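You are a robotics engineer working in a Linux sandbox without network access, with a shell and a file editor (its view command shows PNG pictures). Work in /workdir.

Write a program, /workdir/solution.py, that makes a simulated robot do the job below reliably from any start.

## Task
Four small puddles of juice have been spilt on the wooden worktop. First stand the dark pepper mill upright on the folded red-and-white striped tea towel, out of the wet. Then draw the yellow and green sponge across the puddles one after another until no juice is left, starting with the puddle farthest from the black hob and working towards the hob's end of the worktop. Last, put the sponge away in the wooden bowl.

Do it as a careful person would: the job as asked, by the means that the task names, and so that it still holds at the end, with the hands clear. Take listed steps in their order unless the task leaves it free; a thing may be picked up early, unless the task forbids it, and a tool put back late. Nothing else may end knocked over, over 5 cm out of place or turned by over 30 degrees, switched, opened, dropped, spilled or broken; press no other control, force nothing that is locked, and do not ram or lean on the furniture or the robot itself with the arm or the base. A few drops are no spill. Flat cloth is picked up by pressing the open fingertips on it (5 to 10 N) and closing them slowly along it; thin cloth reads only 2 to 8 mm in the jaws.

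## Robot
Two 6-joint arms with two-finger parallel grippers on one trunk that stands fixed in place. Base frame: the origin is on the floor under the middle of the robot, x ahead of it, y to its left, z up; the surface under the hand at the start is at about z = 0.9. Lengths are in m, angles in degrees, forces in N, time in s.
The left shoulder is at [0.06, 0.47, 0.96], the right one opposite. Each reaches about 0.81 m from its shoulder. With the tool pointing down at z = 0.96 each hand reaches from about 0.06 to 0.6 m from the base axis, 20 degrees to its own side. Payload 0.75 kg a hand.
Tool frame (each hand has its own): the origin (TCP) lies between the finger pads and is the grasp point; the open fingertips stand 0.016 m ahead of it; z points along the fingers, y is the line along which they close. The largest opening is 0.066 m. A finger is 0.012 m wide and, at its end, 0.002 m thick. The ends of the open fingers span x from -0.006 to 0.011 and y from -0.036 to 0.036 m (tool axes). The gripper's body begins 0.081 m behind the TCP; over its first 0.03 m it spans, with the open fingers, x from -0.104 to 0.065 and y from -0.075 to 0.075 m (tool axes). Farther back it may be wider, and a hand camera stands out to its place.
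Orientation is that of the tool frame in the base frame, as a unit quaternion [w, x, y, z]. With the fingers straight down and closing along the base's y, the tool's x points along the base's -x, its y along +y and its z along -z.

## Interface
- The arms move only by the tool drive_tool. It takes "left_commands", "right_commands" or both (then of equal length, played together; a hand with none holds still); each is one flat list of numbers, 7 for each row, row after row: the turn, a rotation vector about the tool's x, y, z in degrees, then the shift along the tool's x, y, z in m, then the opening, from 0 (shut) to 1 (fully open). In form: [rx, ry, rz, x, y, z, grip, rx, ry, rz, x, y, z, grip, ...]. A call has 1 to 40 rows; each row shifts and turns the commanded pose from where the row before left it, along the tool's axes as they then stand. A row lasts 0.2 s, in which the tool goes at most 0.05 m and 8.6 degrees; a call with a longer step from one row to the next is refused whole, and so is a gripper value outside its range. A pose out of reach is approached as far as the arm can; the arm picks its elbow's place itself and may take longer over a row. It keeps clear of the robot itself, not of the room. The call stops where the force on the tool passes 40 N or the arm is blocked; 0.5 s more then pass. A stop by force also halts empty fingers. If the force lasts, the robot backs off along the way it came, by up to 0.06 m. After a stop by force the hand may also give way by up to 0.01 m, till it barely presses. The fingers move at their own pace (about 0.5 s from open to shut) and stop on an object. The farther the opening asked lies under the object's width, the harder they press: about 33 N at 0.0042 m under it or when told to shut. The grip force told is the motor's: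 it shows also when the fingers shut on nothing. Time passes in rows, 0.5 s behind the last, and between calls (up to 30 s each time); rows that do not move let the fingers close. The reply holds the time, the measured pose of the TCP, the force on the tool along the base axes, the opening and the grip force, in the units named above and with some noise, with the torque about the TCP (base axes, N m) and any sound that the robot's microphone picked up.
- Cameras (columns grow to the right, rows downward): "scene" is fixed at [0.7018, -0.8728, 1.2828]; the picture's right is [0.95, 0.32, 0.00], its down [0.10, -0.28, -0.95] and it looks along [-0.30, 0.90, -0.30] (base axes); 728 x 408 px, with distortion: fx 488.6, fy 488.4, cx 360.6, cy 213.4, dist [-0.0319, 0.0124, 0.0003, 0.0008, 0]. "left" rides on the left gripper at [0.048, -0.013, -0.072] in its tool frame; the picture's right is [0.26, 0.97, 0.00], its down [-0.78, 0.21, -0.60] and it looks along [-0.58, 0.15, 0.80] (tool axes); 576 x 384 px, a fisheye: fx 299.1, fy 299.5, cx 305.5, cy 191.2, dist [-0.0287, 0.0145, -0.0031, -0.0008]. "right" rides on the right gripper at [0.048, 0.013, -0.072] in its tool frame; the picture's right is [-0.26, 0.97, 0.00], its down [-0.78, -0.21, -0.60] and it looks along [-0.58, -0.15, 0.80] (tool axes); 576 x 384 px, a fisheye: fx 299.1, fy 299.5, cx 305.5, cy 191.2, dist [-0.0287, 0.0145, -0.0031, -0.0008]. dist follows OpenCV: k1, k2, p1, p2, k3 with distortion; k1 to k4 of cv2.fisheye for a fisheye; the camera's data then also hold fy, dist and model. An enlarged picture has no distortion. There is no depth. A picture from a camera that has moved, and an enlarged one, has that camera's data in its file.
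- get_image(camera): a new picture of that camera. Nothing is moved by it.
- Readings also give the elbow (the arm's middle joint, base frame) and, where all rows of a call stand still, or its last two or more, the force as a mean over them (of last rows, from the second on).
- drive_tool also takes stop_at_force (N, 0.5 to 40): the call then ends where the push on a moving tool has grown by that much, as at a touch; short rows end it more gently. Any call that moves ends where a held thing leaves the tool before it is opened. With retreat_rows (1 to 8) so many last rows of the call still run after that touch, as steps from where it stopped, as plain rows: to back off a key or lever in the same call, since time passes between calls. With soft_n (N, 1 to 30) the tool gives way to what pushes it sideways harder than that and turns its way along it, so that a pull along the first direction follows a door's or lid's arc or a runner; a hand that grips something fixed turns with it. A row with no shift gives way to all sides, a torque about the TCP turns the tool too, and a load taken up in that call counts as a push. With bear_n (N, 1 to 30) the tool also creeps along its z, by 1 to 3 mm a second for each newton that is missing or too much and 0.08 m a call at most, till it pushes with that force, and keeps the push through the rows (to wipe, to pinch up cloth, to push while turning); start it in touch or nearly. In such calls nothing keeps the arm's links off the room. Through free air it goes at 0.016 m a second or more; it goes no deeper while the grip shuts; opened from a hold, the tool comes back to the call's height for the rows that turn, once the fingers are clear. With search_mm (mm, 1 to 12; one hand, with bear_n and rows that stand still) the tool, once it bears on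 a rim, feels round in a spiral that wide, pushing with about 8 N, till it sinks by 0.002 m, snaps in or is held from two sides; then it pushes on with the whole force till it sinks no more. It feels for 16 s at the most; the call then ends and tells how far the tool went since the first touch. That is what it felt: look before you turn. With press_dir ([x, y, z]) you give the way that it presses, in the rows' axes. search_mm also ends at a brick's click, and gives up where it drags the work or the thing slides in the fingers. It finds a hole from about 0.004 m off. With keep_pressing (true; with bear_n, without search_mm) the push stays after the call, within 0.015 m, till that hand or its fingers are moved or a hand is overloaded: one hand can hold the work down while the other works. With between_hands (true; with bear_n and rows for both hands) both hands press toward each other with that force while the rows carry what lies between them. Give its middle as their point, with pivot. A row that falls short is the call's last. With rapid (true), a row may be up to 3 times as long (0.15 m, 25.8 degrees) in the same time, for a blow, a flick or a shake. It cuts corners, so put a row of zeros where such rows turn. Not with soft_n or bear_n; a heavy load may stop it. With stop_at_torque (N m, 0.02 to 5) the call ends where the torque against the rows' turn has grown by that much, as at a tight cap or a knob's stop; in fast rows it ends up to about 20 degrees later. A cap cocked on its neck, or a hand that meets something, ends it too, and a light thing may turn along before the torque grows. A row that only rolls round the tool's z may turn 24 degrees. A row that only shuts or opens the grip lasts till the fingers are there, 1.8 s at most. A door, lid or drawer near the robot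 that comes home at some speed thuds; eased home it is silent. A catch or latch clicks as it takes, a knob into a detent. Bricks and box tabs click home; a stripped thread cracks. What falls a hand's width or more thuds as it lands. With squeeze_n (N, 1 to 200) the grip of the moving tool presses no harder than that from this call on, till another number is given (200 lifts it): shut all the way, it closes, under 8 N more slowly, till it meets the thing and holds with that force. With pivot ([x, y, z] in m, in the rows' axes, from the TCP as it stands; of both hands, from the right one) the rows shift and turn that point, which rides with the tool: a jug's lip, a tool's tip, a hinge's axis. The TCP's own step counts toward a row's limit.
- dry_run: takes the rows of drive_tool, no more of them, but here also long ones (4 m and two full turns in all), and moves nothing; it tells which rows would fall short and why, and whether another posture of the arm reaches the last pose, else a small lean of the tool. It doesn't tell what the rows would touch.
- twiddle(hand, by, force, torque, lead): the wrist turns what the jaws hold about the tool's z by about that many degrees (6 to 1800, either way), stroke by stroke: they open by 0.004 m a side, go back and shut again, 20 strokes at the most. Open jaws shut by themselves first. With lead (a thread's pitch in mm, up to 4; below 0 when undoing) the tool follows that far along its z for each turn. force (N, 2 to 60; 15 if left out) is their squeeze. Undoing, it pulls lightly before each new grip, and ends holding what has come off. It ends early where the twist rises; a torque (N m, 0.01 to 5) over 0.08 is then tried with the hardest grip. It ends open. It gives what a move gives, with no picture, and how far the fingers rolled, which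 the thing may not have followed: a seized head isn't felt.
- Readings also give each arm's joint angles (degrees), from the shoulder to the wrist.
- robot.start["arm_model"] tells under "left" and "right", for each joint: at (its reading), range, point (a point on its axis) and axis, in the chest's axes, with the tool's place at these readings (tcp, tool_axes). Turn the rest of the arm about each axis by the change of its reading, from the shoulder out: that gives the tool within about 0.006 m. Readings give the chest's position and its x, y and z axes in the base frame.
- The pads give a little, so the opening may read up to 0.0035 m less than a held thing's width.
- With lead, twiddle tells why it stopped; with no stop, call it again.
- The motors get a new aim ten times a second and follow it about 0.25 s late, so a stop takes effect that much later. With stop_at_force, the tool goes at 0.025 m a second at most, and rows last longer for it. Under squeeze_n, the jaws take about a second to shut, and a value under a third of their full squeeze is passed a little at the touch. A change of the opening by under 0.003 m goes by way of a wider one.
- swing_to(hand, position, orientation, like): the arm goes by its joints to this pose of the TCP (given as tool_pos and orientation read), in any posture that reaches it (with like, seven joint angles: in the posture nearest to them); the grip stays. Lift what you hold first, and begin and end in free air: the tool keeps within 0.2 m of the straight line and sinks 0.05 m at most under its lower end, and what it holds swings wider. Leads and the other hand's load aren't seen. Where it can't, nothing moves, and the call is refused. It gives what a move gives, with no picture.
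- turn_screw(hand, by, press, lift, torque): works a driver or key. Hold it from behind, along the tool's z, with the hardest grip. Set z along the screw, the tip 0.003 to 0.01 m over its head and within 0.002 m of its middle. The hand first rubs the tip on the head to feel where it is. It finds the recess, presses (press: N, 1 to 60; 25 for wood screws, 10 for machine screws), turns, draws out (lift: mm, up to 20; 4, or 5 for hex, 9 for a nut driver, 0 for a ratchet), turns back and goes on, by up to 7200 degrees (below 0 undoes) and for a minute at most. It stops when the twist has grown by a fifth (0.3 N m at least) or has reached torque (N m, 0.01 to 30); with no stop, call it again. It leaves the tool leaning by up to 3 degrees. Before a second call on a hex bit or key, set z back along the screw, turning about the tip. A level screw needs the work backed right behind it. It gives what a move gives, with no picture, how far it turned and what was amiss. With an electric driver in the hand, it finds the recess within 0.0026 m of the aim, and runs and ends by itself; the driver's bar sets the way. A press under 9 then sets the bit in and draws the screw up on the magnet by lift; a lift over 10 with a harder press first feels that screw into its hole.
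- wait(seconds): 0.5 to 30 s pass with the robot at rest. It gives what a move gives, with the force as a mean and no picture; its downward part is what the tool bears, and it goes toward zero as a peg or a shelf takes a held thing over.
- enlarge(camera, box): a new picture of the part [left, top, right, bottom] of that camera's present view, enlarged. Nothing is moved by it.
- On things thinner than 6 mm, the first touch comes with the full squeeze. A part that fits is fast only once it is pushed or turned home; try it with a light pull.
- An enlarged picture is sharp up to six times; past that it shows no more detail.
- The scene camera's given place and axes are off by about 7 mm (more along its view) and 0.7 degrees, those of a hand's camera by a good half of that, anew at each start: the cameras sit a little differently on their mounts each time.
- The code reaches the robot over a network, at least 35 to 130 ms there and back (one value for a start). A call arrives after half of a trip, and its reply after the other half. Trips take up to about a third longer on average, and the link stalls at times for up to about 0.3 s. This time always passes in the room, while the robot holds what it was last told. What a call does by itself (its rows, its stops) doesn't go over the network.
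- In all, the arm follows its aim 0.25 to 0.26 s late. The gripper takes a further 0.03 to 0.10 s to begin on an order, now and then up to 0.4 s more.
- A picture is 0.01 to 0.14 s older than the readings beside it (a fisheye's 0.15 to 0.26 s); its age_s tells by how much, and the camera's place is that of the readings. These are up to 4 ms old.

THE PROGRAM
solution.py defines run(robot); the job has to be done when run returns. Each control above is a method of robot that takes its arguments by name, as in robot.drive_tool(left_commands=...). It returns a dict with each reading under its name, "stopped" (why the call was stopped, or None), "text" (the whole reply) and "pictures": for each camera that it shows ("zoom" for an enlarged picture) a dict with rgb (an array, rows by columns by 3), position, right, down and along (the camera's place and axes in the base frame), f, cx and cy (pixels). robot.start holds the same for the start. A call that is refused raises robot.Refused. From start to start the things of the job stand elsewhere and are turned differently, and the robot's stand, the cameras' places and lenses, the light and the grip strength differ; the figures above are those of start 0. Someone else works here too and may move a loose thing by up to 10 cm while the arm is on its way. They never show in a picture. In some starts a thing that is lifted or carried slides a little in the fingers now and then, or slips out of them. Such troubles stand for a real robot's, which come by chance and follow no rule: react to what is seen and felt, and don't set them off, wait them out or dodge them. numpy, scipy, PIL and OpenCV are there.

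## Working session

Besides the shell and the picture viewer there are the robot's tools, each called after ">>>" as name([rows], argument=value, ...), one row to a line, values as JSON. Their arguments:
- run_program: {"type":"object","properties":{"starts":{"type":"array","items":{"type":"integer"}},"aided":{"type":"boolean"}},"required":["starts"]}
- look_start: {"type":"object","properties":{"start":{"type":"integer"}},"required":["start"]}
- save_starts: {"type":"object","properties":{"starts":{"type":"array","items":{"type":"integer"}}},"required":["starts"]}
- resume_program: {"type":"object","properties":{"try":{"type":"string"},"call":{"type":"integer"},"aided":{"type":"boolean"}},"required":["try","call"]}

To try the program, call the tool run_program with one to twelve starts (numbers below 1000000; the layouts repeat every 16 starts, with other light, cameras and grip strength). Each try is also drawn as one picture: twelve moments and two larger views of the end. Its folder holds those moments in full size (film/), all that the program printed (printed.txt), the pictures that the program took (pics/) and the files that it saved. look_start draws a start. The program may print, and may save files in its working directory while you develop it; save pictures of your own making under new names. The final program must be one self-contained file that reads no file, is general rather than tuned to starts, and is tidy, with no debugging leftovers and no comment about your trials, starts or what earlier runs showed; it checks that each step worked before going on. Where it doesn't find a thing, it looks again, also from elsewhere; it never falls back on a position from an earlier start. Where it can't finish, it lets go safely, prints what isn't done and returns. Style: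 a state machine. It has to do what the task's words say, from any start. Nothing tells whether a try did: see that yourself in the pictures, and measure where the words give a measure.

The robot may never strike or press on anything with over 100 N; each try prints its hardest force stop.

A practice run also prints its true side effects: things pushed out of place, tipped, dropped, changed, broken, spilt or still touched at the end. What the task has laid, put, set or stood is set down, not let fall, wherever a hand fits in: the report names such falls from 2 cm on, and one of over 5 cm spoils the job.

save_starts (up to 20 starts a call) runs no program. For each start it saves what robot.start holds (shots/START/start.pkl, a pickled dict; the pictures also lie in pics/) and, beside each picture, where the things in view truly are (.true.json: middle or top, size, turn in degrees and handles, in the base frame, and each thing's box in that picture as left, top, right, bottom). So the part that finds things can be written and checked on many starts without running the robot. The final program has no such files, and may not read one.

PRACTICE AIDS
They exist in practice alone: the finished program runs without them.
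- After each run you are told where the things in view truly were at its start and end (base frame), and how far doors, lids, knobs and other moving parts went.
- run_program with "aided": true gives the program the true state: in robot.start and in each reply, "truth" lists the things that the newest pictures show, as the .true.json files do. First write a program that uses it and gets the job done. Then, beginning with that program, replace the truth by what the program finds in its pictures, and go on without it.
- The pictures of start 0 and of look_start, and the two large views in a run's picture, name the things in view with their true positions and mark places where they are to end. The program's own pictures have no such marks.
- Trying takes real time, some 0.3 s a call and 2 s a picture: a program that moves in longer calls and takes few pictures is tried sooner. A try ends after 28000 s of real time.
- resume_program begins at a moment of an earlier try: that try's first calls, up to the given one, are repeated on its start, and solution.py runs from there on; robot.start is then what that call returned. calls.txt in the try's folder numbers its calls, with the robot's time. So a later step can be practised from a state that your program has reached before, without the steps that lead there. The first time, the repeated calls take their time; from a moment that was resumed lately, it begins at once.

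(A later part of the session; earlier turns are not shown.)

```bash
cd /workdir; cat src/40_arm*
```

```text
# ---------------------------------------------------------------- arms

class Setback(Exception):
    """A step did not work out."""


def wires(*lines):
    """Points along these lines in the tool's frame and along their mirror images in the other finger."""
    points = np.concatenate([np.linspace(a, b, 5) for line in lines for a, b in zip(line, line[1:])])
    return np.concatenate([points, points * [1, -1, 1]])


class Arm:
    """One arm, driven in true poses: its reading errors are calibrated and its friction is led."""

    TIPS = np.array([[0.0095, -0.0328, 0.016], [0.0095, 0.0328, 0.016]])  # corners the camera sees
    HAND = wires([(0.011, 0.036, 0.016), (0.02, 0.06, -0.04), (0.025, 0.072, -0.081), (0.025, 0, -0.081)],
                 [(-0.006, 0.036, 0.016), (-0.025, 0.05, -0.06), (-0.025, 0.072, -0.081), (-0.025, 0, -0.081)],
                 [(0.025, 0.072, -0.081), (0.025, 0.072, -0.111), (0.03, 0.03, -0.12), (0.03, 0.03, -0.2)],
                 [(0.03, 0.01, -0.1), (0.065, 0.02, -0.095), (0.065, 0.02, -0.075)],
                 [(-0.025, 0.025, -0.11), (-0.13, 0.025, -0.09)])
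    LINK_RADIUS = 0.03
    ERROR_SPREAD = np.array([0.02, 0.006, 0.006, 0.06, 0.02, 0.015] + [0.005] * 3 + [0.007] * 3)

    def __init__(self, robot, name):
        self.robot, self.name = robot, name
        self.side = 1 if name == "left" else -1
        self.chain = Chain(robot.start["arm_model"][name], np.array(robot.start["chest position"]))
        self.note(robot.start)
        self.given_mount = self.reading.inverse() @ View(robot.start["pictures"][name]).given
        self.errors = np.zeros(12)      # joint offsets, then shift and turn of the camera on its mount
        self.drift = np.zeros(3)        # what the last picture showed beyond them
        self.samples = []               # (pose read, its posture, the camera's true pose)
        self.tip_rays = self.fingers = None
        self.grip, self.load = 1.0, 0.0
        self.held = self.hold = None    # the shape in the fingers, and its pose in the tool's frame
        self.anchor()

    def note(self, reply):
        w, x, y, z = reply[self.name + "_orientation"]
        self.reading = Pose(np.array(reply[self.name + "_tool_pos"]), Rotation.from_quat([x, y, z, w]).as_matrix())
        self.gap = reply[self.name + "_finger_gap"]
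        self.squeeze = reply[self.name + "_grasp_force"]
        self.joints = reply[self.name + "_joint angles"]

    def anchor(self):
        """Make the commanded pose a known one, since the rows of drive_tool only add to it."""
        for _ in range(4):
            self.aim, posture = self.reading, self.chain.posture(self.reading)
            self.lag = self.trailing(posture, self.aim, 0)
            self.command = self.chain.bent(self.aim, -self.lag, posture)
            x, y, z, w = Rotation.from_matrix(self.command.R).as_quat().tolist()
            try:
                reply = self.robot.swing_to(hand=self.name, position=self.command.p.tolist(),
                                            orientation=[w, x, y, z], like=self.joints)
            except self.robot.Refused:
                dbg("anchor refused")
                return
            self.note(reply)
            if not reply["stopped"]:
                return

    # -- calibration

    def mount(self, errors):
        return Pose(self.given_mount.p + errors[6:9], turn(errors[9:]) @ self.given_mount.R)

    def true(self, reading):
        return self.chain.bent(reading, self.errors[:6]).shifted(self.drift)

    def as_read(self, pose):
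        return self.chain.bent(pose.shifted(-self.drift), -self.errors[:6])

    @property
    def pose(self):
        return self.true(self.reading)

    def learn_fingers(self, views):
        """Find the open fingers, which stay dark in all pictures, and the corners of their tips."""
        light = blur(np.max([view.rgb.max(2) for view in views], 0), 0.6)
        self.fingers = grown(light < 0.55 * np.percentile(light, 90), 3)
        fine, rays = cv2.resize(light, None, fx=4, fy=4), []
        for tip in self.TIPS:
            u, v = views[0].lens(self.given_mount.local(tip)).astype(int)
            window = fine[4 * (v - 40):4 * (v + 45), 4 * (u - 45):4 * (u + 45)]
            rows, columns = np.nonzero(blobs(window < np.percentile(window, [4, 90]).mean(), 1)[0])
            best = np.argmax(-0.6 * np.sign(tip[1]) * columns - rows)
            rays.append([u - 45.375 + columns[best] / 4, v - 40.375 + rows[best] / 4])
        self.tip_rays = views[0].lens, np.array(rays)

    def add_sample(self, view):
        reading = view.given @ self.given_mount.inverse()
        self.samples.append((reading, self.chain.posture(reading), view))

    def misfit(self, errors, placed=lambda pose: pose):
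        """How badly these errors explain the cameras' true poses and the fingertips' pixels."""
        mount = self.mount(errors)
        lens, tips = self.tip_rays
        parts = [errors / self.ERROR_SPREAD, (lens(mount.local(self.TIPS)) - tips).ravel() / 1.2]
        for reading, posture, view in self.samples:
            model, seen = self.chain.bent(reading, errors[:6], posture) @ mount, placed(view.pose)
            parts += [(seen.p - model.p) / 0.001, turn_of(seen.R @ model.R.T) / 0.003]
        return np.concatenate(parts)

    def snap(self):
        """A picture from this hand, posed by the calibration."""
        view = View(self.robot.get_image(camera=self.name)["pictures"][self.name])
        view.pose = self.true(view.given @ self.given_mount.inverse()) @ self.mount(self.errors)
        if self.fingers is not None:
            view.blind = self.fingers
        return view

    def look(self, worktop):
        """A picture from this hand, posed by the wood grain where it can be; that renews the calibration."""
        view = self.snap()
        if worktop.locate(view):
            self.add_sample(view)
            self.errors = least_squares(self.misfit, self.errors, loss="soft_l1", max_nfev=4).x
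            model = self.chain.bent(self.samples[-1][0], self.errors[:6]) @ self.mount(self.errors)
            self.drift = view.pose.p - model.p
        return view

    # -- room to move

    def body(self, pose):
        """Balls that outline the arm and what it holds: their middles and radii."""
        shoulder, _, elbow, wrist = self.chain.posture(pose)[2][:4]
        links = np.concatenate([np.linspace(shoulder, elbow, 10), np.linspace(elbow, wrist, 10)])
        points = [links, pose.place(self.HAND)]
        if self.held:
            points.append((pose @ self.hold).place(stack((*self.held.size[:3], 0.0))))
        points = np.concatenate(points)
        return points, self.LINK_RADIUS * (np.arange(len(points)) < len(links))

    def strain(self, pose):
        """0 in an easy posture, 1 at the edge of the reach or of a joint, or near a straight wrist."""
        stretch = self.chain.stretch(pose)
        roll, bend = np.degrees(np.abs(self.chain.posture(pose)[0][3:5]))
        return max(0.0, (stretch - 0.53) / 0.058, (0.25 - stretch) / 0.07,
                   (30 - bend) / 17, (bend - 105) / 15, (roll - 95) / 45)

    def risk(self, pose, things):
        """The strain, or if that is worse the nearness to things: 1 at a finger's width."""
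        points, radii = self.body(pose)
        room = min((thing.clearance(points) - radii).min() for thing in things) if things else 1.0
        return max(self.strain(pose), (0.022 - room) / 0.012)

    def eased(self, pose):
        """The pose, steepened and drawn in as far as an easy posture asks for."""
        inward = -level(heading_of(self.chain.wrist(pose) - self.chain.shoulder))
        options = [Pose.aimed(pose.p + back * inward, pose.heading, max(pose.tilt - steeper, 0))
                   for back, steeper in sorted(product(np.arange(0, 0.25, 0.015), range(0, 40, 6)),
                                               key=lambda change: change[0] + 0.003 * change[1])]
        return next((option for option in options if self.strain(option) < 0.75), pose)

    def route(self, goal, things):
        """The lowest way to a pose that keeps clear of things and of awkward postures."""
        start = self.true(self.aim)
        allowed = max(1.0, self.risk(start, things), self.risk(goal, things))

        def raised(pose, z):
            return self.eased(Pose.aimed(at_height(pose.p, max(z, pose.p[2])), pose.heading, min(pose.tilt, 35)))

        def excess(way):
            return sum(max(0.0, self.risk(a.toward(b, share), things) - allowed - 0.05)
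                       for a, b in zip([start] + way, way) for share in np.linspace(0, 1, 14))

        ways = [[goal]] + [[raised(start, z), raised(goal, z), goal] for z in (0.97, 1.01, 1.06, 1.11, 1.17)]
        return min(ways, key=excess)

    # -- motion

    def trailing(self, posture, pose, direction, share=1.0):
        """How far the joints rest from their commands (rad) after turning in these directions."""
        _, axes, pivots = posture
        out = np.cross(axes[1], UP)
        elbow, wrist, tool = (np.array([pivots[2], pivots[3], pose.p]) - pivots[0]) @ out
        weight = 0.5 * elbow + 0.5 * wrist + (0.3 + 2.0 * self.load) * tool
        sag = np.array([0, 0.35 + 2.0 * weight, 0.54 + self.load, 0, self.load, 0])
        friction = np.array([0.2, 0.35 + 1.8 * weight, 0.6, 0.4, 0.35, 0.35])
        return np.radians(sag - direction * friction * share)

    def send(self, commands, **options):
        """Drive through commanded poses. Returns whether nothing stopped the arm."""
        rows, last = [], self.command
        for command in commands:
            distance, angle = last.apart(command)
            count = int(max(distance / 0.048, angle / 8.2)) + 1
            for part in [last.toward(command, (i + 1) / count) for i in range(count)]:
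                step = last.inverse() @ part
                rows.append([*np.degrees(turn_of(step.R)).tolist(), *step.p.tolist(), float(self.grip)])
                last = part
        self.command = last
        for first in range(0, len(rows), 40):
            flat = [number for row in rows[first:first + 40] for number in row]
            reply = self.robot.drive_tool(**{self.name + "_commands": flat}, **options)
            self.note(reply)
            if reply["stopped"] or "out of reach" in reply["text"]:
                self.anchor()
                return False
        return True

    def follow(self, path, pause=0, **options):
        """Drive through true poses, one a row, leading each joint by what it will trail."""
        angles, commands = self.chain.posture(self.aim)[0], []
        for pose in path:
            self.aim = self.as_read(pose)
            posture = self.chain.posture(self.aim)
            step, angles = posture[0] - angles, posture[0]
            moving = np.clip(np.abs(step) / np.radians(0.12), 0, 1)
            self.lag += moving * (self.trailing(posture, self.aim, np.sign(step)) - self.lag)
            commands.append(self.chain.bent(self.aim, -self.lag, posture))
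        return self.send(commands + commands[-1:] * pause, **options)

    def line(self, poses, speed):
        """Poses, one a row, on straight lines through these, easing into and out of each."""
        path, last = [], self.true(self.aim)
        for pose in poses:
            distance, angle = last.apart(pose)
            count = int(max(distance, angle * 0.004) / (speed * ROW_TIME)) + 2
            shares = np.arange(1, count + 1) / count
            path += [last.toward(pose, s - 0.09 * np.sin(2 * np.pi * s)) for s in shares]
            last = pose
        return path

    def move(self, *poses, speed=0.12, pause=0):
        """Go through these poses. Friction alone can stop a stretched arm, so it is tried once more, slowly."""
        for pose in poses:
            for pace in (speed, speed / 2):
                arrived = self.follow(self.line([pose], pace), pause * (pose is poses[-1]))
                if self.held and not self.gripping:
                    raise Setback(f"the {self.held.name} slipped out of the fingers")
                if arrived:
                    break
            else:
                raise Setback(f"the {self.name} arm was stopped")

    def set_down(self, pose, deepest=0.024):
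        """Sink in small steps from just above this pose till what is held stands. Returns whether it does."""
        offsets = []
        for depth in np.arange(-0.018, deepest, 0.003):
            self.move(pose.shifted(-depth * UP), speed=0.04)
            offsets.append(self.pose.p[2] - pose.p[2] + depth)
            dbg("down", depth, offsets[-1])
            if offsets[-1] > min(offsets) + 0.0045:
                return True
        return False

    def settle(self, pose, within=(0.003, 0.001, 0.003), rounds=6):
        """In free air, correct the hand till it is this near the pose (along, across, up)."""
        frame = np.array([level(pose.heading), pose.R[:, 1], UP])
        for _ in range(rounds):
            if np.all(np.abs(frame @ (self.pose.p - pose.p)) <= within):
                return True
            self.aim = self.as_read(pose)
            posture, now = self.chain.posture(self.aim), self.chain.posture(self.reading)[0]
            short, self.lag = posture[0] - now, now - self.chain.posture(self.command)[0]
            edge = self.trailing(posture, self.aim, np.sign(short), 0.8)
            stuck = (np.abs(short) > np.radians(0.05)) & (short * (self.lag - edge) > 0)
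            self.lag[stuck] = edge[stuck]
            self.send([self.chain.bent(self.aim, -self.lag, posture)] * 2)
        return bool(np.all(np.abs(frame @ (self.pose.p - pose.p)) <= within))

        self.grip = opening / OPENING
        for _ in range(2):
            if self.send([self.command]):
                break

    @property
    def gripping(self):
        return self.squeeze > 2.0 and self.gap > 0.025

    def take(self, thing, opening, load):
        """Close on a thing. Returns whether it is held."""
        self.set_grip(opening)
        dbg("took", self.gap, self.squeeze)
        if self.gripping:
            self.held, self.hold, self.load = thing.shape, self.pose.inverse() @ thing.pose, load
        return self.gripping

    def let_go(self):
        self.held, self.load = None, 0.0
        if self.grip < 1:
            self.set_grip(OPENING)


def calibrate(arms, worktop, views, others):
    """Fit both arms' errors to overlapping pictures, and lay those down as the worktop's map."""
    for arm in arms:
        arm.learn_fingers(views[arm])
        for view in views[arm]:
            view.blind = arm.fingers
    everything = [view for arm in arms for view in views[arm]] + others
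    joined = [view for view, support in zip(everything, worktop.join(everything)) if support >= 30]
    for arm in arms:
        arm.samples = []
        for view in views[arm]:
            if view in joined:
                arm.add_sample(view)
    if min(len(arm.samples) for arm in arms) < 3:
        return False

    def placing(x):
        """The joined pictures may still lie shifted, turned and scaled on the worktop as a whole."""
        middle, R = at_height(WORK_CENTRE, TOP), turn(x[2] * UP)
        return lambda pose: Pose(middle + [x[0], x[1], 0] + (1 + x[3]) * R @ (pose.p - middle), R @ pose.R)

    def misfit(x):
        return np.concatenate([arm.misfit(errors, placing(x)) for arm, errors in zip(arms, x[4:].reshape(-1, 12))])

    fit = least_squares(misfit, np.zeros(4 + 12 * len(arms)), loss="soft_l1", x_scale=0.01).x
    for arm, errors in zip(arms, fit[4:].reshape(-1, 12)):
        arm.errors = errors
    for view in joined:
        view.pose = placing(fit)(view.pose)
        worktop.add(view)
    return True
```

```bash
cd /workdir; cat src/50_find*
```

```text
# ---------------------------------------------------------------- finding things

def ramp(value, low, high):
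    return np.clip((value - low) / (high - low), 0, 1)


def darkness(view):
    red, green, _ = view.tones
    return ramp(np.maximum(red, green - 0.2), -0.5, -1.9)


def greenness(view):
    red, green, _ = view.tones
    return ramp(green - red, 0.3, 0.75)


def brownness(view):
    red, green, blue = view.tones
    return ramp(red - blue, 0.12, 0.45) * ramp(green - red, 0.15, 0.0) * ramp(red, -1.0, -0.6)


def stripes(view):
    """Red, and what lies between it."""
    red, green, blue = view.tones
    redness = ramp(red - green, 0.3, 0.65) * ramp(red, -1.3, -0.9) * ramp(blue - green, -0.15, 0.1)
    return cv2.morphologyEx(redness * ~view.blind, cv2.MORPH_CLOSE, disc(13))


def stack(*layers):
    """Corners of a convex body made of level rounded rectangles: (length, width, corner radius, height)."""
    arc = np.radians(np.arange(0, 360, 10) + 5)
    rim = np.stack([np.cos(arc), np.sin(arc)], -1)
    return np.concatenate([np.c_[np.sign(rim) * [a / 2 - r, b / 2 - r] + r * rim, np.full(len(arc), z)]
                           for a, b, r, z in layers])


def round_stack(*layers):
    return stack(*[(2 * r, 2 * r, r, z) for r, z in layers])


class Shape(NamedTuple):
    """A kind of thing: the room it takes, and the corners and colour of the part that is looked for."""
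    name: str
    size: tuple         # length, width, corner radius, height
    corners: np.ndarray
    colour: Callable
    shaded: float = 0.0     # below this height its outline is lost in its shadow

    @property
    def height(self):
        return self.size[3]

    @property
    def round(self):
        return self.size[0] == 2 * self.size[2]


class Sighting(NamedTuple):
    shape: Shape
    p: np.ndarray       # the middle of its foot
    yaw: float          # the heading of its long axis
    quality: float = 0.0

    @property
    def pose(self):
        return Pose(self.p, turn(np.radians(self.yaw) * UP))

    def beside(self, points):
        """How far points lie outside its footprint."""
        length, width, radius, _ = self.shape.size
        over = np.abs(self.pose.local(points)[..., :2]) - [length / 2 - radius, width / 2 - radius]
        return np.linalg.norm(np.maximum(over, 0), axis=-1) + np.minimum(over.max(-1), 0) - radius

    def clearance(self, points):
        return np.maximum(self.beside(points), points[..., 2] - self.p[2] - self.shape.height)


MILL = Shape("pepper mill", (0.06, 0.06, 0.03, 0.13),
             round_stack((0.0298, 0.084), (0.0298, 0.128), (0.028, 0.130)), darkness)
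TOWEL = Shape("tea towel", (0.155, 0.155, 0.005, 0.017),
              stack((0.146, 0.146, 0.005, 0.006), (0.144, 0.144, 0.005, 0.014)), stripes)
SPONGE = Shape("sponge", (0.09, 0.06, 0.008, 0.032),
               stack((0.089, 0.059, 0.008, 0.026), (0.089, 0.059, 0.008, 0.032)), greenness)
BOWL = Shape("bowl", (0.15, 0.15, 0.075, 0.062),
             round_stack((0.035, 0.0), (0.055, 0.015), (0.068, 0.038), (0.073, 0.061)), brownness, 0.05)


def outline(corners, eye, count=72):
    """Points evenly along a convex body's outline as seen from eye, and the outward normals there."""
    along = unit(corners.mean(0) - eye)
    right = unit(np.cross(along, UP + [1e-3, 0, 0]))
    seen = (corners - eye) @ np.array([right, np.cross(along, right), along]).T
    flat = seen[:, :2] / np.maximum(seen[:, 2:], 1e-3)
    hull = cv2.convexHull(flat.astype(np.float32), returnPoints=False).ravel()
    hull = np.append(hull, hull[0])
    length = np.append(0, np.cumsum(np.linalg.norm(np.diff(flat[hull], axis=0), axis=1)))
    marks = (np.arange(count) + 0.5) * length[-1] / count
    edge = np.searchsorted(length, marks) - 1
    a, b = corners[hull[edge]], corners[hull[edge + 1]]
    points = a + (b - a) * ((marks - length[edge]) / (length[edge + 1] - length[edge]))[:, None]
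    normals = unit(np.cross(b - a, points - eye))
    return points, normals * np.sign(((points - corners.mean(0)) * normals).sum(1))[:, None]


def edges_near(view, image, points, normals, reach):
    """How far out along each normal the image drops, whether it does so, and whether that can be seen."""
    offsets = np.linspace(-1.5 * reach, 1.5 * reach, 31)
    line = points[:, None] + offsets[:, None] * normals[:, None]
    profile = view.sample(image, line)
    drop = profile[:, :-4] - profile[:, 4:]
    peak = np.argmax(drop * (1 - 0.3 * (offsets[2:-2] / reach) ** 2), 1)[:, None]
    weight = np.maximum(drop, 0) ** 2 * (np.abs(np.arange(27) - peak) <= 4) + 1e-12
    found = profile[:, :12].max(1) - profile[:, -12:].min(1) > 0.25
    seen = view.sees(line)[:, 4:-4].all(1)
    return (weight @ offsets[2:-2]) / weight.sum(1), found & seen & (drop.max(1) > 0.08), seen


def fit_outline(guess, views, images):
    """Slide and turn a thing on its level till its outline lies on the pictures' edges."""
    shape = guess.shape
    for reach in np.geomspace(0.18 * shape.size[1] + 0.004, 0.004, 5).tolist() + [0.004]:
        rows, fill, total = [], [], 0
        for view, image in zip(views, images):
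            corners = guess.pose.place(shape.corners)
            pixel = np.linalg.norm(corners.mean(0) - view.pose.p) / view.focal[0]
            points, normals = outline(corners, view.pose.p)
            shift, found, seen = edges_near(view, image, points, normals, max(reach, 3 * pixel))
            seen &= points[:, 2] - guess.p[2] > shape.shaded
            swing = (np.cross(UP, points - guess.p) * normals).sum(1) * (not shape.round)
            rows.append(np.c_[normals[:, :2], swing, shift][found & seen] / (0.0006 + pixel))
            fill += list(view.sample(image, (0.7 * points + 0.3 * corners.mean(0))[None])[0, seen])
            total += seen.sum()
        rows = np.concatenate(rows)
        if len(rows) < 15:
            return guess._replace(quality=0.0)
        step = np.zeros(3)
        for softness in (400 * reach, 200 * reach, 150 * reach):
            weight = 1 / (1 + ((rows[:, 3] - rows[:, :3] @ step) / softness) ** 2)
            normal = rows[:, :3].T * weight @ rows[:, :3] + np.diag([100.0, 100.0, 0.3]) ** 2
            step = np.linalg.solve(normal, rows[:, :3].T * weight @ rows[:, 3])
        matched = (np.abs(rows[:, 3] - rows[:, :3] @ step) < 1.5).sum()
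        guess = Sighting(shape, guess.p + [step[0], step[1], 0], guess.yaw + np.degrees(step[2]),
                         float(matched / max(total, 40) * np.mean(fill)))
    return guess


def find(shape, views, centre=WORK_CENTRE, reach=WORK_REACH, base=TOP, least=0.35):
    """The best place for a thing of this shape that stands on the level base, or None."""
    images = [shape.colour(view) for view in views]
    grid = plane(centre, reach, 0.006, base)
    middle = shape.corners.mean(0)
    radius = np.abs(shape.corners[:, 1]).max()
    core = [middle + 0.6 * radius * level(angle) for angle in range(0, 360, 60)]
    ring = [middle + 1.9 * radius * level(angle) for angle in range(0, 360, 45)]
    score, seen = np.zeros(grid.shape[:2]), np.zeros(grid.shape[:2])
    for view, image in zip(views, images):
        layers = np.dstack([image * ~view.blind, ~view.blind])
        inside, outside = (np.mean([view.sample(layers, grid + p) for p in part], 0) for part in (core, ring))
        score += inside[..., 0] - 0.6 * outside[..., 0] * inside[..., 1]
        seen += inside[..., 1]
    score /= seen + 0.4
    peaks = (score >= cv2.dilate(score, disc(4))) & (score > 0.15)
    places = grid[peaks][np.argsort(-score[peaks])][:5]
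    fits = [fit_outline(Sighting(shape, place, yaw), views, images)
            for place in places for yaw in ((0,) if shape.round else range(0, 180, 36))]
    best = max(fits, key=lambda fit: fit.quality, default=None)
    dbg("find", shape.name, len(views), best and (best.p.round(4), round(best.yaw), round(best.quality, 2)))
    return best if best and best.quality >= least else None


def juice_in(view, grid, step):
    """Where on a level grid the worktop is yellower than the wood around, and where it is seen at all."""
    red, green, blue = view.tones
    plain = ~view.blind & (red > -0.45) & (np.abs(green - red) < 0.3) & (blue - red < 0.35)
    yellow, seen = cv2.split(view.sample(np.dstack([1.8 * green - blue - 0.8 * red, shrunk(plain, 2)]), grid))
    seen = seen > 0.99
    if not seen.any():
        return seen, seen
    yellow = np.where(seen, yellow - np.median(yellow[seen]), 0)
    around = cv2.medianBlur(np.clip(128 + 200 * yellow, 0, 255).astype(np.uint8), 2 * int(0.045 / step) + 1)
    return binary_fill_holes(seen & (yellow - (around - 128.0) / 200 > 0.085)), seen


def find_puddles(views, things):
    """The points of each puddle, the plainest first. Views agree on it, and dry wood lies all round it."""
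    step = 0.002
    grid = plane(WORK_CENTRE, WORK_REACH, step, TOP)
    wet, plain, seen = np.sum([(*juice_in(view, grid, step), view.sees(grid)) for view in views], 0)
    agreed = binary_fill_holes(shrunk(grown((wet >= 2) & (wet >= 0.25 * plain), 2), 2))
    found = []
    for part in blobs(grown(shrunk(agreed, 3), 5) & agreed, 0.0005 / step ** 2):
        ring = grown(part, 9) & ~grown(part, 3)
        dry = (plain - wet)[ring].sum() / seen[ring].sum()
        puddle = grid[part]
        if dry > 0.7 and np.ptp(puddle, axis=0).max() < 0.085 and all(
                thing.beside(puddle.mean(0)) > 0.02 for thing in things):
            found.append((dry * plain[part].sum() / seen[part].sum(), puddle))
    dbg("puddles", [(round(s, 2), p.mean(0)[:2].round(3).tolist(), len(p) * 4) for s, p in found])
    return [puddle for _, puddle in sorted(found, key=lambda entry: -entry[0])]


def juice_left(view, puddle):
    """The points about a puddle that are still wet, or None if the view does not show all of it."""
    step = 0.001
    grid = plane(puddle.mean(0), 0.08, step, TOP)
    distance = KDTree(puddle).query(grid)[0]
    wet, seen = juice_in(view, grid, step)
    if seen[distance < 0.003].mean() < 0.95:
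        return None
    return np.concatenate([grid[:0, 0]] + [grid[part] for part in blobs(wet & (distance < 0.012), 8)])


def find_hob(views):
    """The middle of the largest black patch between the worktop's two ends, or None."""
    grid = plane((0.9, 0.0), (0.6, 1.3), 0.01, TOP + 0.01)
    dark, wood, seen = np.sum([cv2.split(view.sample(np.dstack(
        [view.tones[0] < -0.7, view.wood(), np.ones_like(view.blind)]) * ~view.blind[..., None], grid))
        for view in views], 0)
    front = (wood[:40] > 0.5 * seen[:40]).mean(0) > 0.25
    black = blobs(shrunk((dark > 0.6 * seen) & (seen > 0.9) & front, 4), 20)
    dbg("black", [(grid[part].mean(0)[:2].round(2).tolist(), int(part.sum())) for part in black])
    return grid[black[0]].mean(0) if black else None
```

```bash
cd /workdir; cat src/55_plan*
```

```text
# ---------------------------------------------------------------- choosing poses

MILL_GRIP_HEIGHT = 0.063    # on the jar, under the head that turns
SPONGE_GRIP_HEIGHT = 0.028
PRESSING_HEIGHT = 0.0445    # the fingertips dent the sponge's top


def cheapest(options):
    return min(options, key=lambda option: option[0])


def bearing(arm, point):
    return heading_of(point - arm.chain.shoulder)


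def vantage(arm, target, swing=0.0, farthest=0.42):
    """A high pose on the arm's own side from which its camera sees the target between the fingers."""
    out = np.clip(span(target, arm.chain.shoulder) - 0.3, 0.24, farthest)
    point = at_height(arm.chain.shoulder + out * level(bearing(arm, target) + swing), TOP + 0.25)
    point[0] = max(point[0], 0.22)
    tilt = np.degrees(np.arctan2(span(point, target) + 0.07, 0.3)) - 26
    return arm.eased(Pose.aimed(point, heading_of(target - point), np.clip(tilt, 0, 35)))


def plan_mill_grip(arm, mill, things):
    def option(swing, tilt):
        heading = bearing(arm, mill.p) + swing
        pose = Pose.aimed(mill.p + MILL_GRIP_HEIGHT * UP - 0.001 * level(heading), heading, tilt)
        return max(arm.risk(pose, things), 0.6) + abs(swing) / 200 + tilt / 100, pose

    return cheapest(option(swing, tilt) for swing in range(-20, 21, 10) for tilt in (42, 48, 54))[1]


def plan_mill_place(arm, towel, things):
    def option(swing):
        point = towel.p + (TOWEL.height + MILL_GRIP_HEIGHT) * UP
        pose = Pose.aimed(point, bearing(arm, towel.p) + swing, arm.hold.inverse().tilt)
        return max(arm.risk(pose, things), 0.6) + abs(swing) / 200, pose

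    return cheapest(option(swing) for swing in range(-60, 61, 10))[1]


def sponge_grips(arm, sponge, wiping_reach):
    """Cost and pose of each way to hold the sponge across its width, given how far it has to be put out."""
    radial = bearing(arm, sponge.p)
    along = radial + wrapped(sponge.yaw - radial, 180)
    for tilt, offset in product((38, 46, 54), (0.008, 0.015, 0.022)):
        pose = Pose.aimed(sponge.p + SPONGE_GRIP_HEIGHT * UP - offset * level(along), along, tilt)
        outmost = at_height(arm.chain.shoulder + (wiping_reach - offset - 0.032) * level(0), pose.p[2])
        wiping = (arm.chain.stretch(Pose.aimed(outmost, 0, tilt)) - 0.53) / 0.058
        yield max(wiping, 0.3) + tilt / 100 + 8 * offset, pose


def plan_sponge_grip(arm, sponge, things, wiping_reach):
    """The risk of the best grip, and its pose."""
    def option(cost, pose):
        risk = arm.risk(pose, things)
        return cost + max(risk, 0.5), risk, pose

    return cheapest(option(*grip) for grip in sponge_grips(arm, sponge, wiping_reach))[1:]


def plan_shove(arms, wiper, sponge, things, juice, wiping_reach):
    """How to drag and twist the sponge by its top to where the wiper can grip it: arm, first and last pose."""
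    goals = []
    for shift in plane((0, 0), 0.09, 0.03, 0.0).reshape(-1, 3):
        way = sponge.p + np.linspace(0.3, 1, 4)[:, None] * shift
        room = min([thing.beside(way).min() for thing in things] + [span(a, b) - 0.03 for a in way for b in juice])
        if room > 0.065 or not shift.any():
            for swing in (-20, 0, 20):
                twist = wrapped(bearing(wiper, sponge.p + shift) + swing - sponge.yaw, 180)
                for part in (twist, twist / 2):
                    goal = sponge._replace(p=sponge.p + shift, yaw=sponge.yaw + part)
                    risk = wiper.risk(cheapest(sponge_grips(wiper, goal, wiping_reach))[1], things)
                    goals.append((max(risk, 0.5) + 3 * np.linalg.norm(shift) + abs(part) / 500, goal))
    options = []
    for arm, swing, tilt, offset in product(arms, range(-40, 41, 10), (50, 57, 64), (0.008, 0.02)):
        heading = bearing(arm, sponge.p) + swing
        first = Pose.aimed(sponge.p + PRESSING_HEIGHT * UP - offset * level(heading), heading, tilt)
        first_risk = arm.risk(first, things)
        if first_risk < 1:
            hold = sponge.pose.inverse() @ first
            for cost, goal in sorted(goals, key=lambda entry: entry[0])[:40]:
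                last = goal.pose @ hold
                risk = max(first_risk, *(arm.risk(first.toward(last, share), things) for share in (0.5, 1)))
                if risk < 1:
                    cost += 0.6 * max(risk, 0.5) + 10 * offset + tilt / 500 + 0.6 * (arm is not wiper)
                    options.append((cost, arm, first, last))
    if not options:
        raise Setback("the sponge is out of reach")
    return cheapest(options)[1:]


def plan_stroke(arm, juice, later, things):
    """The ends of a sideways stroke that covers this juice and spares the later puddles."""
    middle = at_height(juice.mean(0), TOP)
    later = np.concatenate([juice[:0], *later])
    tool = arm.hold.inverse()

    def end(foot, heading, side):
        """The farthest place to one side that the sponge may go to."""
        for run in (0.055, 0.04, 0.025, 0.01, -0.005):
            sponge = Sighting(SPONGE, foot + side * run * level(heading + 90), heading)
            pose = sponge.pose @ tool
            risk = arm.risk(pose, things)
            spared = sponge.beside(later).min(initial=1.0) > 0.004
            if spared and risk < max(1.0, arm.strain(pose) + 1e-6) and risk < 1.15:
                break
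        return run, risk + 0.5 * (not spared), pose

    def option(swing, back):
        heading = bearing(arm, middle) + swing
        foot = middle - back * level(heading)
        margin = SPONGE.size[0] / 2 - np.abs((juice - foot) @ level(heading)).max()
        (run_a, risk_a, a), (run_b, risk_b, b) = end(foot, heading, 1), end(foot, heading, -1)
        cost = (max(risk_a, risk_b, 0.5) + 40 * max(0.016 - margin, 0) - 4 * (run_a + run_b)
                + 20 * max(0.06 - run_a - run_b, 0) + abs(heading - arm.pose.heading) / 300)
        return (cost, a, b, margin, run_a, run_b) if run_a >= run_b else (cost, b, a, margin, run_a, run_b)

    best = cheapest(option(swing, back) for swing in range(-50, 51, 10) for back in (0, 0.006, 0.012, 0.018))
    dbg("stroke", best[0], best[3:], best[1].heading, arm.chain.stretch(best[1]), arm.chain.stretch(best[2]))
    return best[1:3]


def plan_release(arm, bowl):
    """The lowest pose that has the sponge in the bowl's middle and the open hand clear of its wall."""
    wall = np.linspace((0.055, 0.015), (0.073, 0.06), 12)
    held_tilt = arm.hold.inverse().tilt

    def option(swing, steeper, z):
        pose = Pose.aimed(at_height(bowl.p, z), bearing(arm, bowl.p) + swing, held_tilt - steeper)
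        middle = (pose @ arm.hold).place(SPONGE.height / 2 * UP)
        pose = pose.shifted(at_height(bowl.p - middle, 0))
        hand = pose.place(arm.HAND) - bowl.p
        room = KDTree(wall).query(np.c_[np.hypot(hand[:, 0], hand[:, 1]), hand[:, 2]])[0].min()
        return (max(arm.strain(pose), 0.6, (0.02 - room) / 0.011) + 25 * (z - TOP)
                + steeper / 100 + abs(swing) / 300), pose

    return cheapest(option(swing, steeper, TOP + z) for swing in range(-40, 41, 20)
                    for steeper in (0, 8, 16, 24) for z in np.arange(0.048, 0.09, 0.004))[1]
```

```bash
cd /workdir; cat src/60_job*
```

```text
# ---------------------------------------------------------------- the job

class Job:
    """The state machine. Each state does one step, checks it and returns the next state."""

    SURVEY = [((0.26, 0.52, 1.17), 0, 8), ((0.30, 0.37, 1.16), 0, 3), ((0.38, 0.22, 1.13), -15, 12),
              ((0.38, 0.05, 1.08), -25, 24), ((0.33, -0.03, 1.08), -70, 35)]    # for the left hand
    PUDDLES = 4
    PATIENCE = 14       # visits to one state

    def __init__(self, robot):
        self.robot = robot
        self.arms = self.left, self.right = Arm(robot, "left"), Arm(robot, "right")
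        self.worktop = Worktop()
        self.scene_fix = None       # from the scene camera's given pose to its true one
        self.things = {}            # the last sighting of each, by name
        self.puddles = None         # those still to wipe, in their order
        self.remnant = None         # what a stroke has left of the first
        self.strokes = 0            # over it, since the sponge was gripped
        self.plan = None
        self.mill_done = self.sponge_done = False
        self.visits = Counter()

    def run(self):
        state = self.choose
        while state:
            self.visits[state] += 1
            if self.visits[state] > self.PATIENCE and state != self.choose:
                state = self.give_up
            dbg("==", state.__name__)
            try:
                state = state()
            except (Setback, self.robot.Refused) as setback:
                print(f"{state.__name__}: {setback}")
                state = None if state == self.give_up else self.recover
        self.report()

    def report(self):
        undone = [text for done, text in ((self.mill_done, "the pepper mill is not on the towel"),
                                          (self.puddles == [], "not all juice is wiped up"),
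                                          (self.sponge_done, "the sponge is not in the bowl")) if not done]
        print("Not done: " + "; ".join(undone) + "." if undone else "Done.")

    # -- seeing

    def thing(self, shape):
        return self.things[shape.name]

    def obstacles(self, *but):
        skipped = [shape.name for shape in (*but, self.left.held, self.right.held) if shape]
        return [thing for name, thing in self.things.items() if name not in skipped]

    def without_arms(self, view, arms):
        for arm in arms:
            points, radii = arm.body(arm.pose)
            view.hide(points, radii + 0.014)
        return view

    def hand_view(self, arm):
        return self.without_arms(arm.look(self.worktop), [other for other in self.arms if other is not arm])

    def scene_view(self):
        view = View(self.robot.get_image(camera="scene")["pictures"]["scene"])
        view.pose = self.scene_fix @ view.given
        return self.without_arms(view, self.arms)

    def close_up(self, camera, view, point, radius):
        zoom = View(self.robot.enlarge(camera=camera, box=view.box(point, radius))["pictures"]["zoom"])
        zoom.pose = view.pose @ view.given.inverse() @ zoom.given
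        return zoom

    def sight(self, shape, views, reach=0.16):
        """Find a thing near where it was last seen. Returns how far off it is, or None."""
        last, towel = self.thing(shape), self.thing(TOWEL)
        found = find(shape, views, last.p, reach, last.p[2])
        if found and shape is not TOWEL:
            base = TOP + TOWEL.height * (towel.beside(found.p) < 0)
            if base != found.p[2]:
                found = find(shape, views, found.p, 0.06, base)
        if not found:
            return None
        twist = wrapped(found.yaw - last.yaw, 180)
        self.things[shape.name] = found._replace(yaw=last.yaw + twist)
        return span(found.p, last.p) + abs(twist) / 1000 * (shape is SPONGE)

    def look_for(self, shape, *arms):
        """Find a thing afresh with these hands and the scene camera, if need be from other sides."""
        views = []
        for swing, reach in ((0, 0.16), (20, 0.25), (-20, 0.5)):
            for arm in arms:
                self.travel(arm, vantage(arm, self.thing(shape).p, swing * arm.side))
                views.append(self.hand_view(arm))
            shift = self.sight(shape, views + [self.scene_view()], reach)
            if shift is not None:
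                return shift
        raise Setback(f"the {shape.name} is not to be seen")

    def seen_in_place(self, arm, shape, tolerance):
        """Look from where the hand is. Returns whether the thing still is where the plan has it."""
        shift = self.sight(shape, [self.hand_view(arm)])
        if shift is None or shift > tolerance:
            self.back_off(arm)
        if shift is None:
            self.look_for(shape, arm)
        return shift is not None and shift <= tolerance

    # -- moving

    def travel(self, arm, pose, speed=0.16):
        if max(np.divide(arm.true(arm.aim).apart(pose), (0.002, 1))) > 1:
            arm.move(*arm.route(pose, self.obstacles()), speed=speed, pause=2)

    def survey_pose(self, arm, index, shift=0.0):
        (x, y, z), heading, tilt = self.SURVEY[index]
        return Pose.aimed((x + shift, arm.side * y, z + shift), arm.side * heading, tilt)

    def park(self, arm):
        self.travel(arm, self.survey_pose(arm, 0), 0.2)

    def back_off(self, arm):
        """Draw the empty hand out along its fingers from what is between or under them."""
        pose = arm.true(arm.aim)
        if pose.p[2] < TOP + 0.13:
            arm.move(pose.shifted(-0.075 * pose.R[:, 2]), speed=0.06)

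    def wiping_reach(self):
        return max([span(puddle.mean(0), self.right.chain.shoulder) + 0.025 for puddle in self.puddles], default=0.6)

    # -- states

    def choose(self):
        if self.puddles is None:
            return self.survey
        if not self.mill_done:
            return self.carry_mill if self.left.held else self.approach_mill
        if self.sponge_done:
            return self.finish
        if not self.right.held:
            return self.approach_sponge
        return self.wipe if self.puddles else self.stow_sponge

    def survey(self):
        """Look over the worktop with both hands, calibrate them on its grain and find everything."""
        shift = (0.0, -0.03, 0.02)[(self.visits[self.survey] - 1) % 3]
        for arm in self.arms:
            self.park(arm)
        scene, views = View(self.robot.get_image(camera="scene")["pictures"]["scene"]), {}
        for arm in self.arms:
            views[arm] = []
            for index in range(len(self.SURVEY)):
                arm.move(self.survey_pose(arm, index, shift), pause=2)
                views[arm].append(arm.snap())
            self.park(arm)
        self.worktop = Worktop()
        if not calibrate(self.arms, self.worktop, views, [scene]):
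            raise Setback("the pictures of the worktop do not fit together")
        self.scene_fix = scene.pose @ scene.given.inverse()
        views = views[self.left] + views[self.right]
        for shape in (MILL, TOWEL, SPONGE, BOWL):
            found = find(shape, views + [scene])
            if not found:
                raise Setback(f"the {shape.name} is not to be seen")
            self.things[shape.name] = found
        puddles, hob = find_puddles(views, self.obstacles())[:self.PUDDLES], find_hob(views)
        if len(puddles) < self.PUDDLES or hob is None:
            raise Setback("the puddles or the hob are not to be seen")
        self.puddles = sorted(puddles, key=lambda puddle: -span(puddle.mean(0), hob))
        return self.choose

    def approach_mill(self):
        self.park(self.right)
        self.plan = plan_mill_grip(self.left, self.thing(MILL), self.obstacles(MILL))
        self.travel(self.left, self.left.eased(self.plan.drawn_back(0.125, 0.085)))
        return self.grip_mill if self.seen_in_place(self.left, MILL, 0.015) else self.approach_mill

    def grip_mill(self):
        arm = self.left

        def grip():
            return Pose(at_height(self.thing(MILL).p, self.plan.p[2]), self.plan.R)

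        arm.move(grip().drawn_back(0.062, 0.025), speed=0.08, pause=2)
        if not self.seen_in_place(arm, MILL, 0.012):
            return self.approach_mill
        arm.move(grip().drawn_back(0.042, 0.012), speed=0.05)
        arm.settle(grip().drawn_back(0.042, 0.012))
        arm.move(grip(), speed=0.04, pause=1)
        dbg("at", (arm.pose.p - grip().p) * 1000)
        if not arm.take(self.thing(MILL), 0.0, 0.15) or arm.gap < 0.05:
            arm.let_go()
            raise Setback("the grip missed the pepper mill")
        dbg(peek(self, arm, "pepper mill"))
        return self.carry_mill

    def carry_mill(self):
        arm = self.left
        carrying = TOP + MILL_GRIP_HEIGHT + TOWEL.height + 0.024
        arm.move(Pose(at_height(arm.pose.p, carrying), arm.true(arm.aim).R), speed=0.05)
        dbg(peek(self, arm, "pepper mill"))
        for _ in range(4):
            self.plan = plan_mill_place(arm, self.thing(TOWEL), self.obstacles(TOWEL))
            arm.move(Pose(at_height(self.plan.p, carrying), self.plan.R), speed=0.07)
            dbg(peek(self, arm, "pepper mill"))
            if self.look_for(TOWEL, self.right) < 0.025:
                return self.place_mill
        raise Setback("the towel is not seen in one place")

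    def place_mill(self):
        arm = self.left
        if not arm.set_down(self.plan):
            raise Setback("the pepper mill did not touch down")
        dbg(peek(self, arm, "pepper mill"))
        self.things[MILL.name] = Sighting(MILL, at_height(arm.pose.p, TOP + TOWEL.height), 0.0)
        arm.let_go()
        arm.move(arm.true(arm.aim).drawn_back(0.05, 0.025), speed=0.05)
        arm.move(arm.eased(Pose.aimed(arm.pose.drawn_back(0.02, 0.1).p, arm.pose.heading, 25)), pause=2)
        return self.check_mill

    def check_mill(self):
        views = [self.hand_view(self.left), self.hand_view(self.right), self.scene_view()]
        self.sight(TOWEL, views)
        if self.sight(MILL, views) is None:
            self.look_for(MILL, *self.arms)
        self.mill_done = self.thing(TOWEL).beside(self.thing(MILL).p) < -0.04
        return self.choose

    def approach_sponge(self):
        """Plan a grip, or a shove if the sponge lies badly for one, and look at it from near by."""
        sponge, things = self.thing(SPONGE), self.obstacles(SPONGE)
        risk, first = plan_sponge_grip(self.right, sponge, things, self.wiping_reach())
        arm, last = self.right, None
        if risk > 0.9:
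            juice = [puddle.mean(0) for puddle in self.puddles]
            arm, first, last = plan_shove(self.arms, self.right, sponge, things, juice, self.wiping_reach())
        dbg("plan", risk, arm.name, first.p, first.heading, first.tilt, last and (last.p.round(3), last.heading))
        self.plan = arm, sponge.pose.inverse() @ first, last
        self.park(self.left if arm is self.right else self.right)
        self.travel(arm, arm.eased(Pose.aimed(at_height(first.drawn_back(0.08, 0).p, TOP + 0.135),
                                              first.heading, min(first.tilt, 38))))
        if not self.seen_in_place(arm, SPONGE, 0.012):
            return self.approach_sponge
        return self.shove_sponge if last else self.grip_sponge

    def shove_sponge(self):
        arm, hold, last = self.plan
        arm.move((self.thing(SPONGE).pose @ hold).drawn_back(0.045, 0.04), speed=0.08, pause=2)
        if not self.seen_in_place(arm, SPONGE, 0.012):
            return self.approach_sponge
        first = self.thing(SPONGE).pose @ hold
        arm.set_grip(0.042)
        arm.move(first.drawn_back(0.005, 0.02), first, last, last.drawn_back(0, 0.02), speed=0.05)
        foot = last @ hold.inverse()
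        self.things[SPONGE.name] = Sighting(SPONGE, at_height(foot.p, TOP), heading_of(foot.R[:, 0]))
        arm.let_go()
        arm.move(arm.eased(Pose.aimed(last.drawn_back(0.08, 0.09).p, last.heading, 38)), pause=2)
        if self.sight(SPONGE, [self.hand_view(arm)]) is None:
            self.look_for(SPONGE, arm)
        return self.approach_sponge

    def grip_sponge(self):
        arm, hold, _ = self.plan
        arm.move((self.thing(SPONGE).pose @ hold).drawn_back(0.045, 0.05), speed=0.08, pause=2)
        if not self.seen_in_place(arm, SPONGE, 0.01):
            return self.approach_sponge
        grip = self.plan = self.thing(SPONGE).pose @ hold
        arm.move(grip.drawn_back(0.01, 0.03), speed=0.05)
        arm.settle(grip.drawn_back(0.01, 0.03))
        arm.move(grip, speed=0.04, pause=1)
        dbg("at", (arm.pose.p - grip.p) * 1000)
        if not arm.take(self.thing(SPONGE), 0.044, 0.01):
            raise Setback("the grip missed the sponge")
        arm.move(grip.drawn_back(0.005, 0.025), speed=0.05)
        dbg(peek(self, arm, "sponge"))
        self.strokes = 0
        return self.choose

    def wipe(self):
        """Draw the sponge to and fro across the first puddle, then take it out of the way."""
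        arm = self.right
        juice = self.puddles[0] if self.remnant is None else self.remnant
        start, end = plan_stroke(arm, juice, self.puddles[1:], self.obstacles())
        press = -(0.005 + 0.004 * self.strokes) * UP
        self.travel(arm, start.drawn_back(0.005, 0.022), 0.1)
        self.strokes += 1
        arm.move(start.shifted(press), end.shifted(press), speed=0.05)
        dbg("pressed", (arm.pose.p - end.p) * 1000, peek(self, arm, "sponge"))
        arm.move(start.shifted(press), start.drawn_back(0.005, 0.025), speed=0.05)
        self.travel(arm, arm.eased(start.drawn_back(0.11, 0.035)), 0.1)
        return self.check_puddle

    def check_puddle(self):
        middle = self.puddles[0].mean(0)
        for swing in (0, 20, -20):
            self.travel(self.left, vantage(self.left, middle, swing, 0.3))
            left = juice_left(self.close_up("left", self.hand_view(self.left), middle, 0.09), self.puddles[0])
            if left is not None:
                break
        else:
            left = juice_left(self.close_up("scene", self.scene_view(), middle, 0.09), self.puddles[0])
        dbg("left", left if left is None else len(left))
        if left is not None and len(left) == 0:
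            self.puddles, self.remnant, self.strokes = self.puddles[1:], None, 0
            return self.choose
        self.remnant = left
        return self.wipe if self.strokes < 2 else self.regrip_sponge

    def regrip_sponge(self):
        """Lay the sponge back where it was taken from, to grip it afresh."""
        arm = self.right
        self.travel(arm, self.plan.drawn_back(0.005, 0.025), 0.1)
        arm.move(self.plan, speed=0.04)
        arm.let_go()
        self.back_off(arm)
        return self.approach_sponge

    def stow_sponge(self):
        arm = self.right
        self.look_for(BOWL, self.left)
        for _ in range(4):
            release = plan_release(arm, self.thing(BOWL))
            above = Pose(at_height(release.p, TOP + BOWL.height + 0.062), release.R)
            self.travel(arm, above.drawn_back(0.1, 0), 0.1)
            if self.look_for(BOWL, self.left) < 0.012:
                break
        else:
            raise Setback("the bowl is not seen in one place")
        release = plan_release(arm, self.thing(BOWL))
        dbg("release", release.p, release.heading, release.tilt)
        arm.move(Pose(at_height(release.p, above.p[2]), release.R), speed=0.08)
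        arm.move(release, speed=0.04, pause=1)
        dbg(peek(self, arm, "sponge"))
        arm.let_go()
        dbg(peek(self, arm, "sponge"))
        arm.move(release.drawn_back(0.01, 0.05), speed=0.05)
        self.things[SPONGE.name] = Sighting(SPONGE, self.thing(BOWL).p, release.heading)
        return self.check_sponge

    def check_sponge(self):
        """Seen from above, the sponge's green has to lie within the bowl."""
        arm, bowl = self.right, self.thing(BOWL)
        heading = bearing(arm, bowl.p)
        self.travel(arm, arm.eased(Pose.aimed(bowl.p + 0.2 * UP - 0.04 * level(heading), heading, 10)))
        view = self.hand_view(arm)
        grid = plane(bowl.p, 0.07, 0.002, TOP + 0.04)
        green = (view.sample(greenness(view) * ~view.blind, grid) > 0.5) & (bowl.beside(grid) < -0.005)
        dbg("green", green.sum() * 4)
        self.sponge_done = green.sum() * 0.002 ** 2 > 0.4 * SPONGE.size[0] * SPONGE.size[1]
        if not self.sponge_done:
            self.look_for(SPONGE, *self.arms)
        return self.choose

    def finish(self):
        for arm in self.arms:
            self.park(arm)

    def recover(self):
        """Free the hands that hold nothing, and find out where a lost thing has got to."""
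        for arm in self.arms:
            if not (arm.held and arm.gripping):
                lost = arm.held
                if lost:
                    foot = (arm.pose @ arm.hold).p
                    self.things[lost.name] = self.thing(lost)._replace(p=at_height(foot, TOP))
                arm.let_go()
                self.back_off(arm)
                if lost:
                    self.look_for(lost, arm)
        return self.choose

    def give_up(self):
        for arm in self.arms:
            if arm.held:
                standing = arm.pose.p[2] - (arm.pose @ arm.hold).p[2] + TOP
                arm.set_down(Pose(at_height(arm.pose.p, standing), arm.pose.R))
            arm.let_go()
            self.back_off(arm)
            self.park(arm)


def run(robot):
    Job(robot).run()
```

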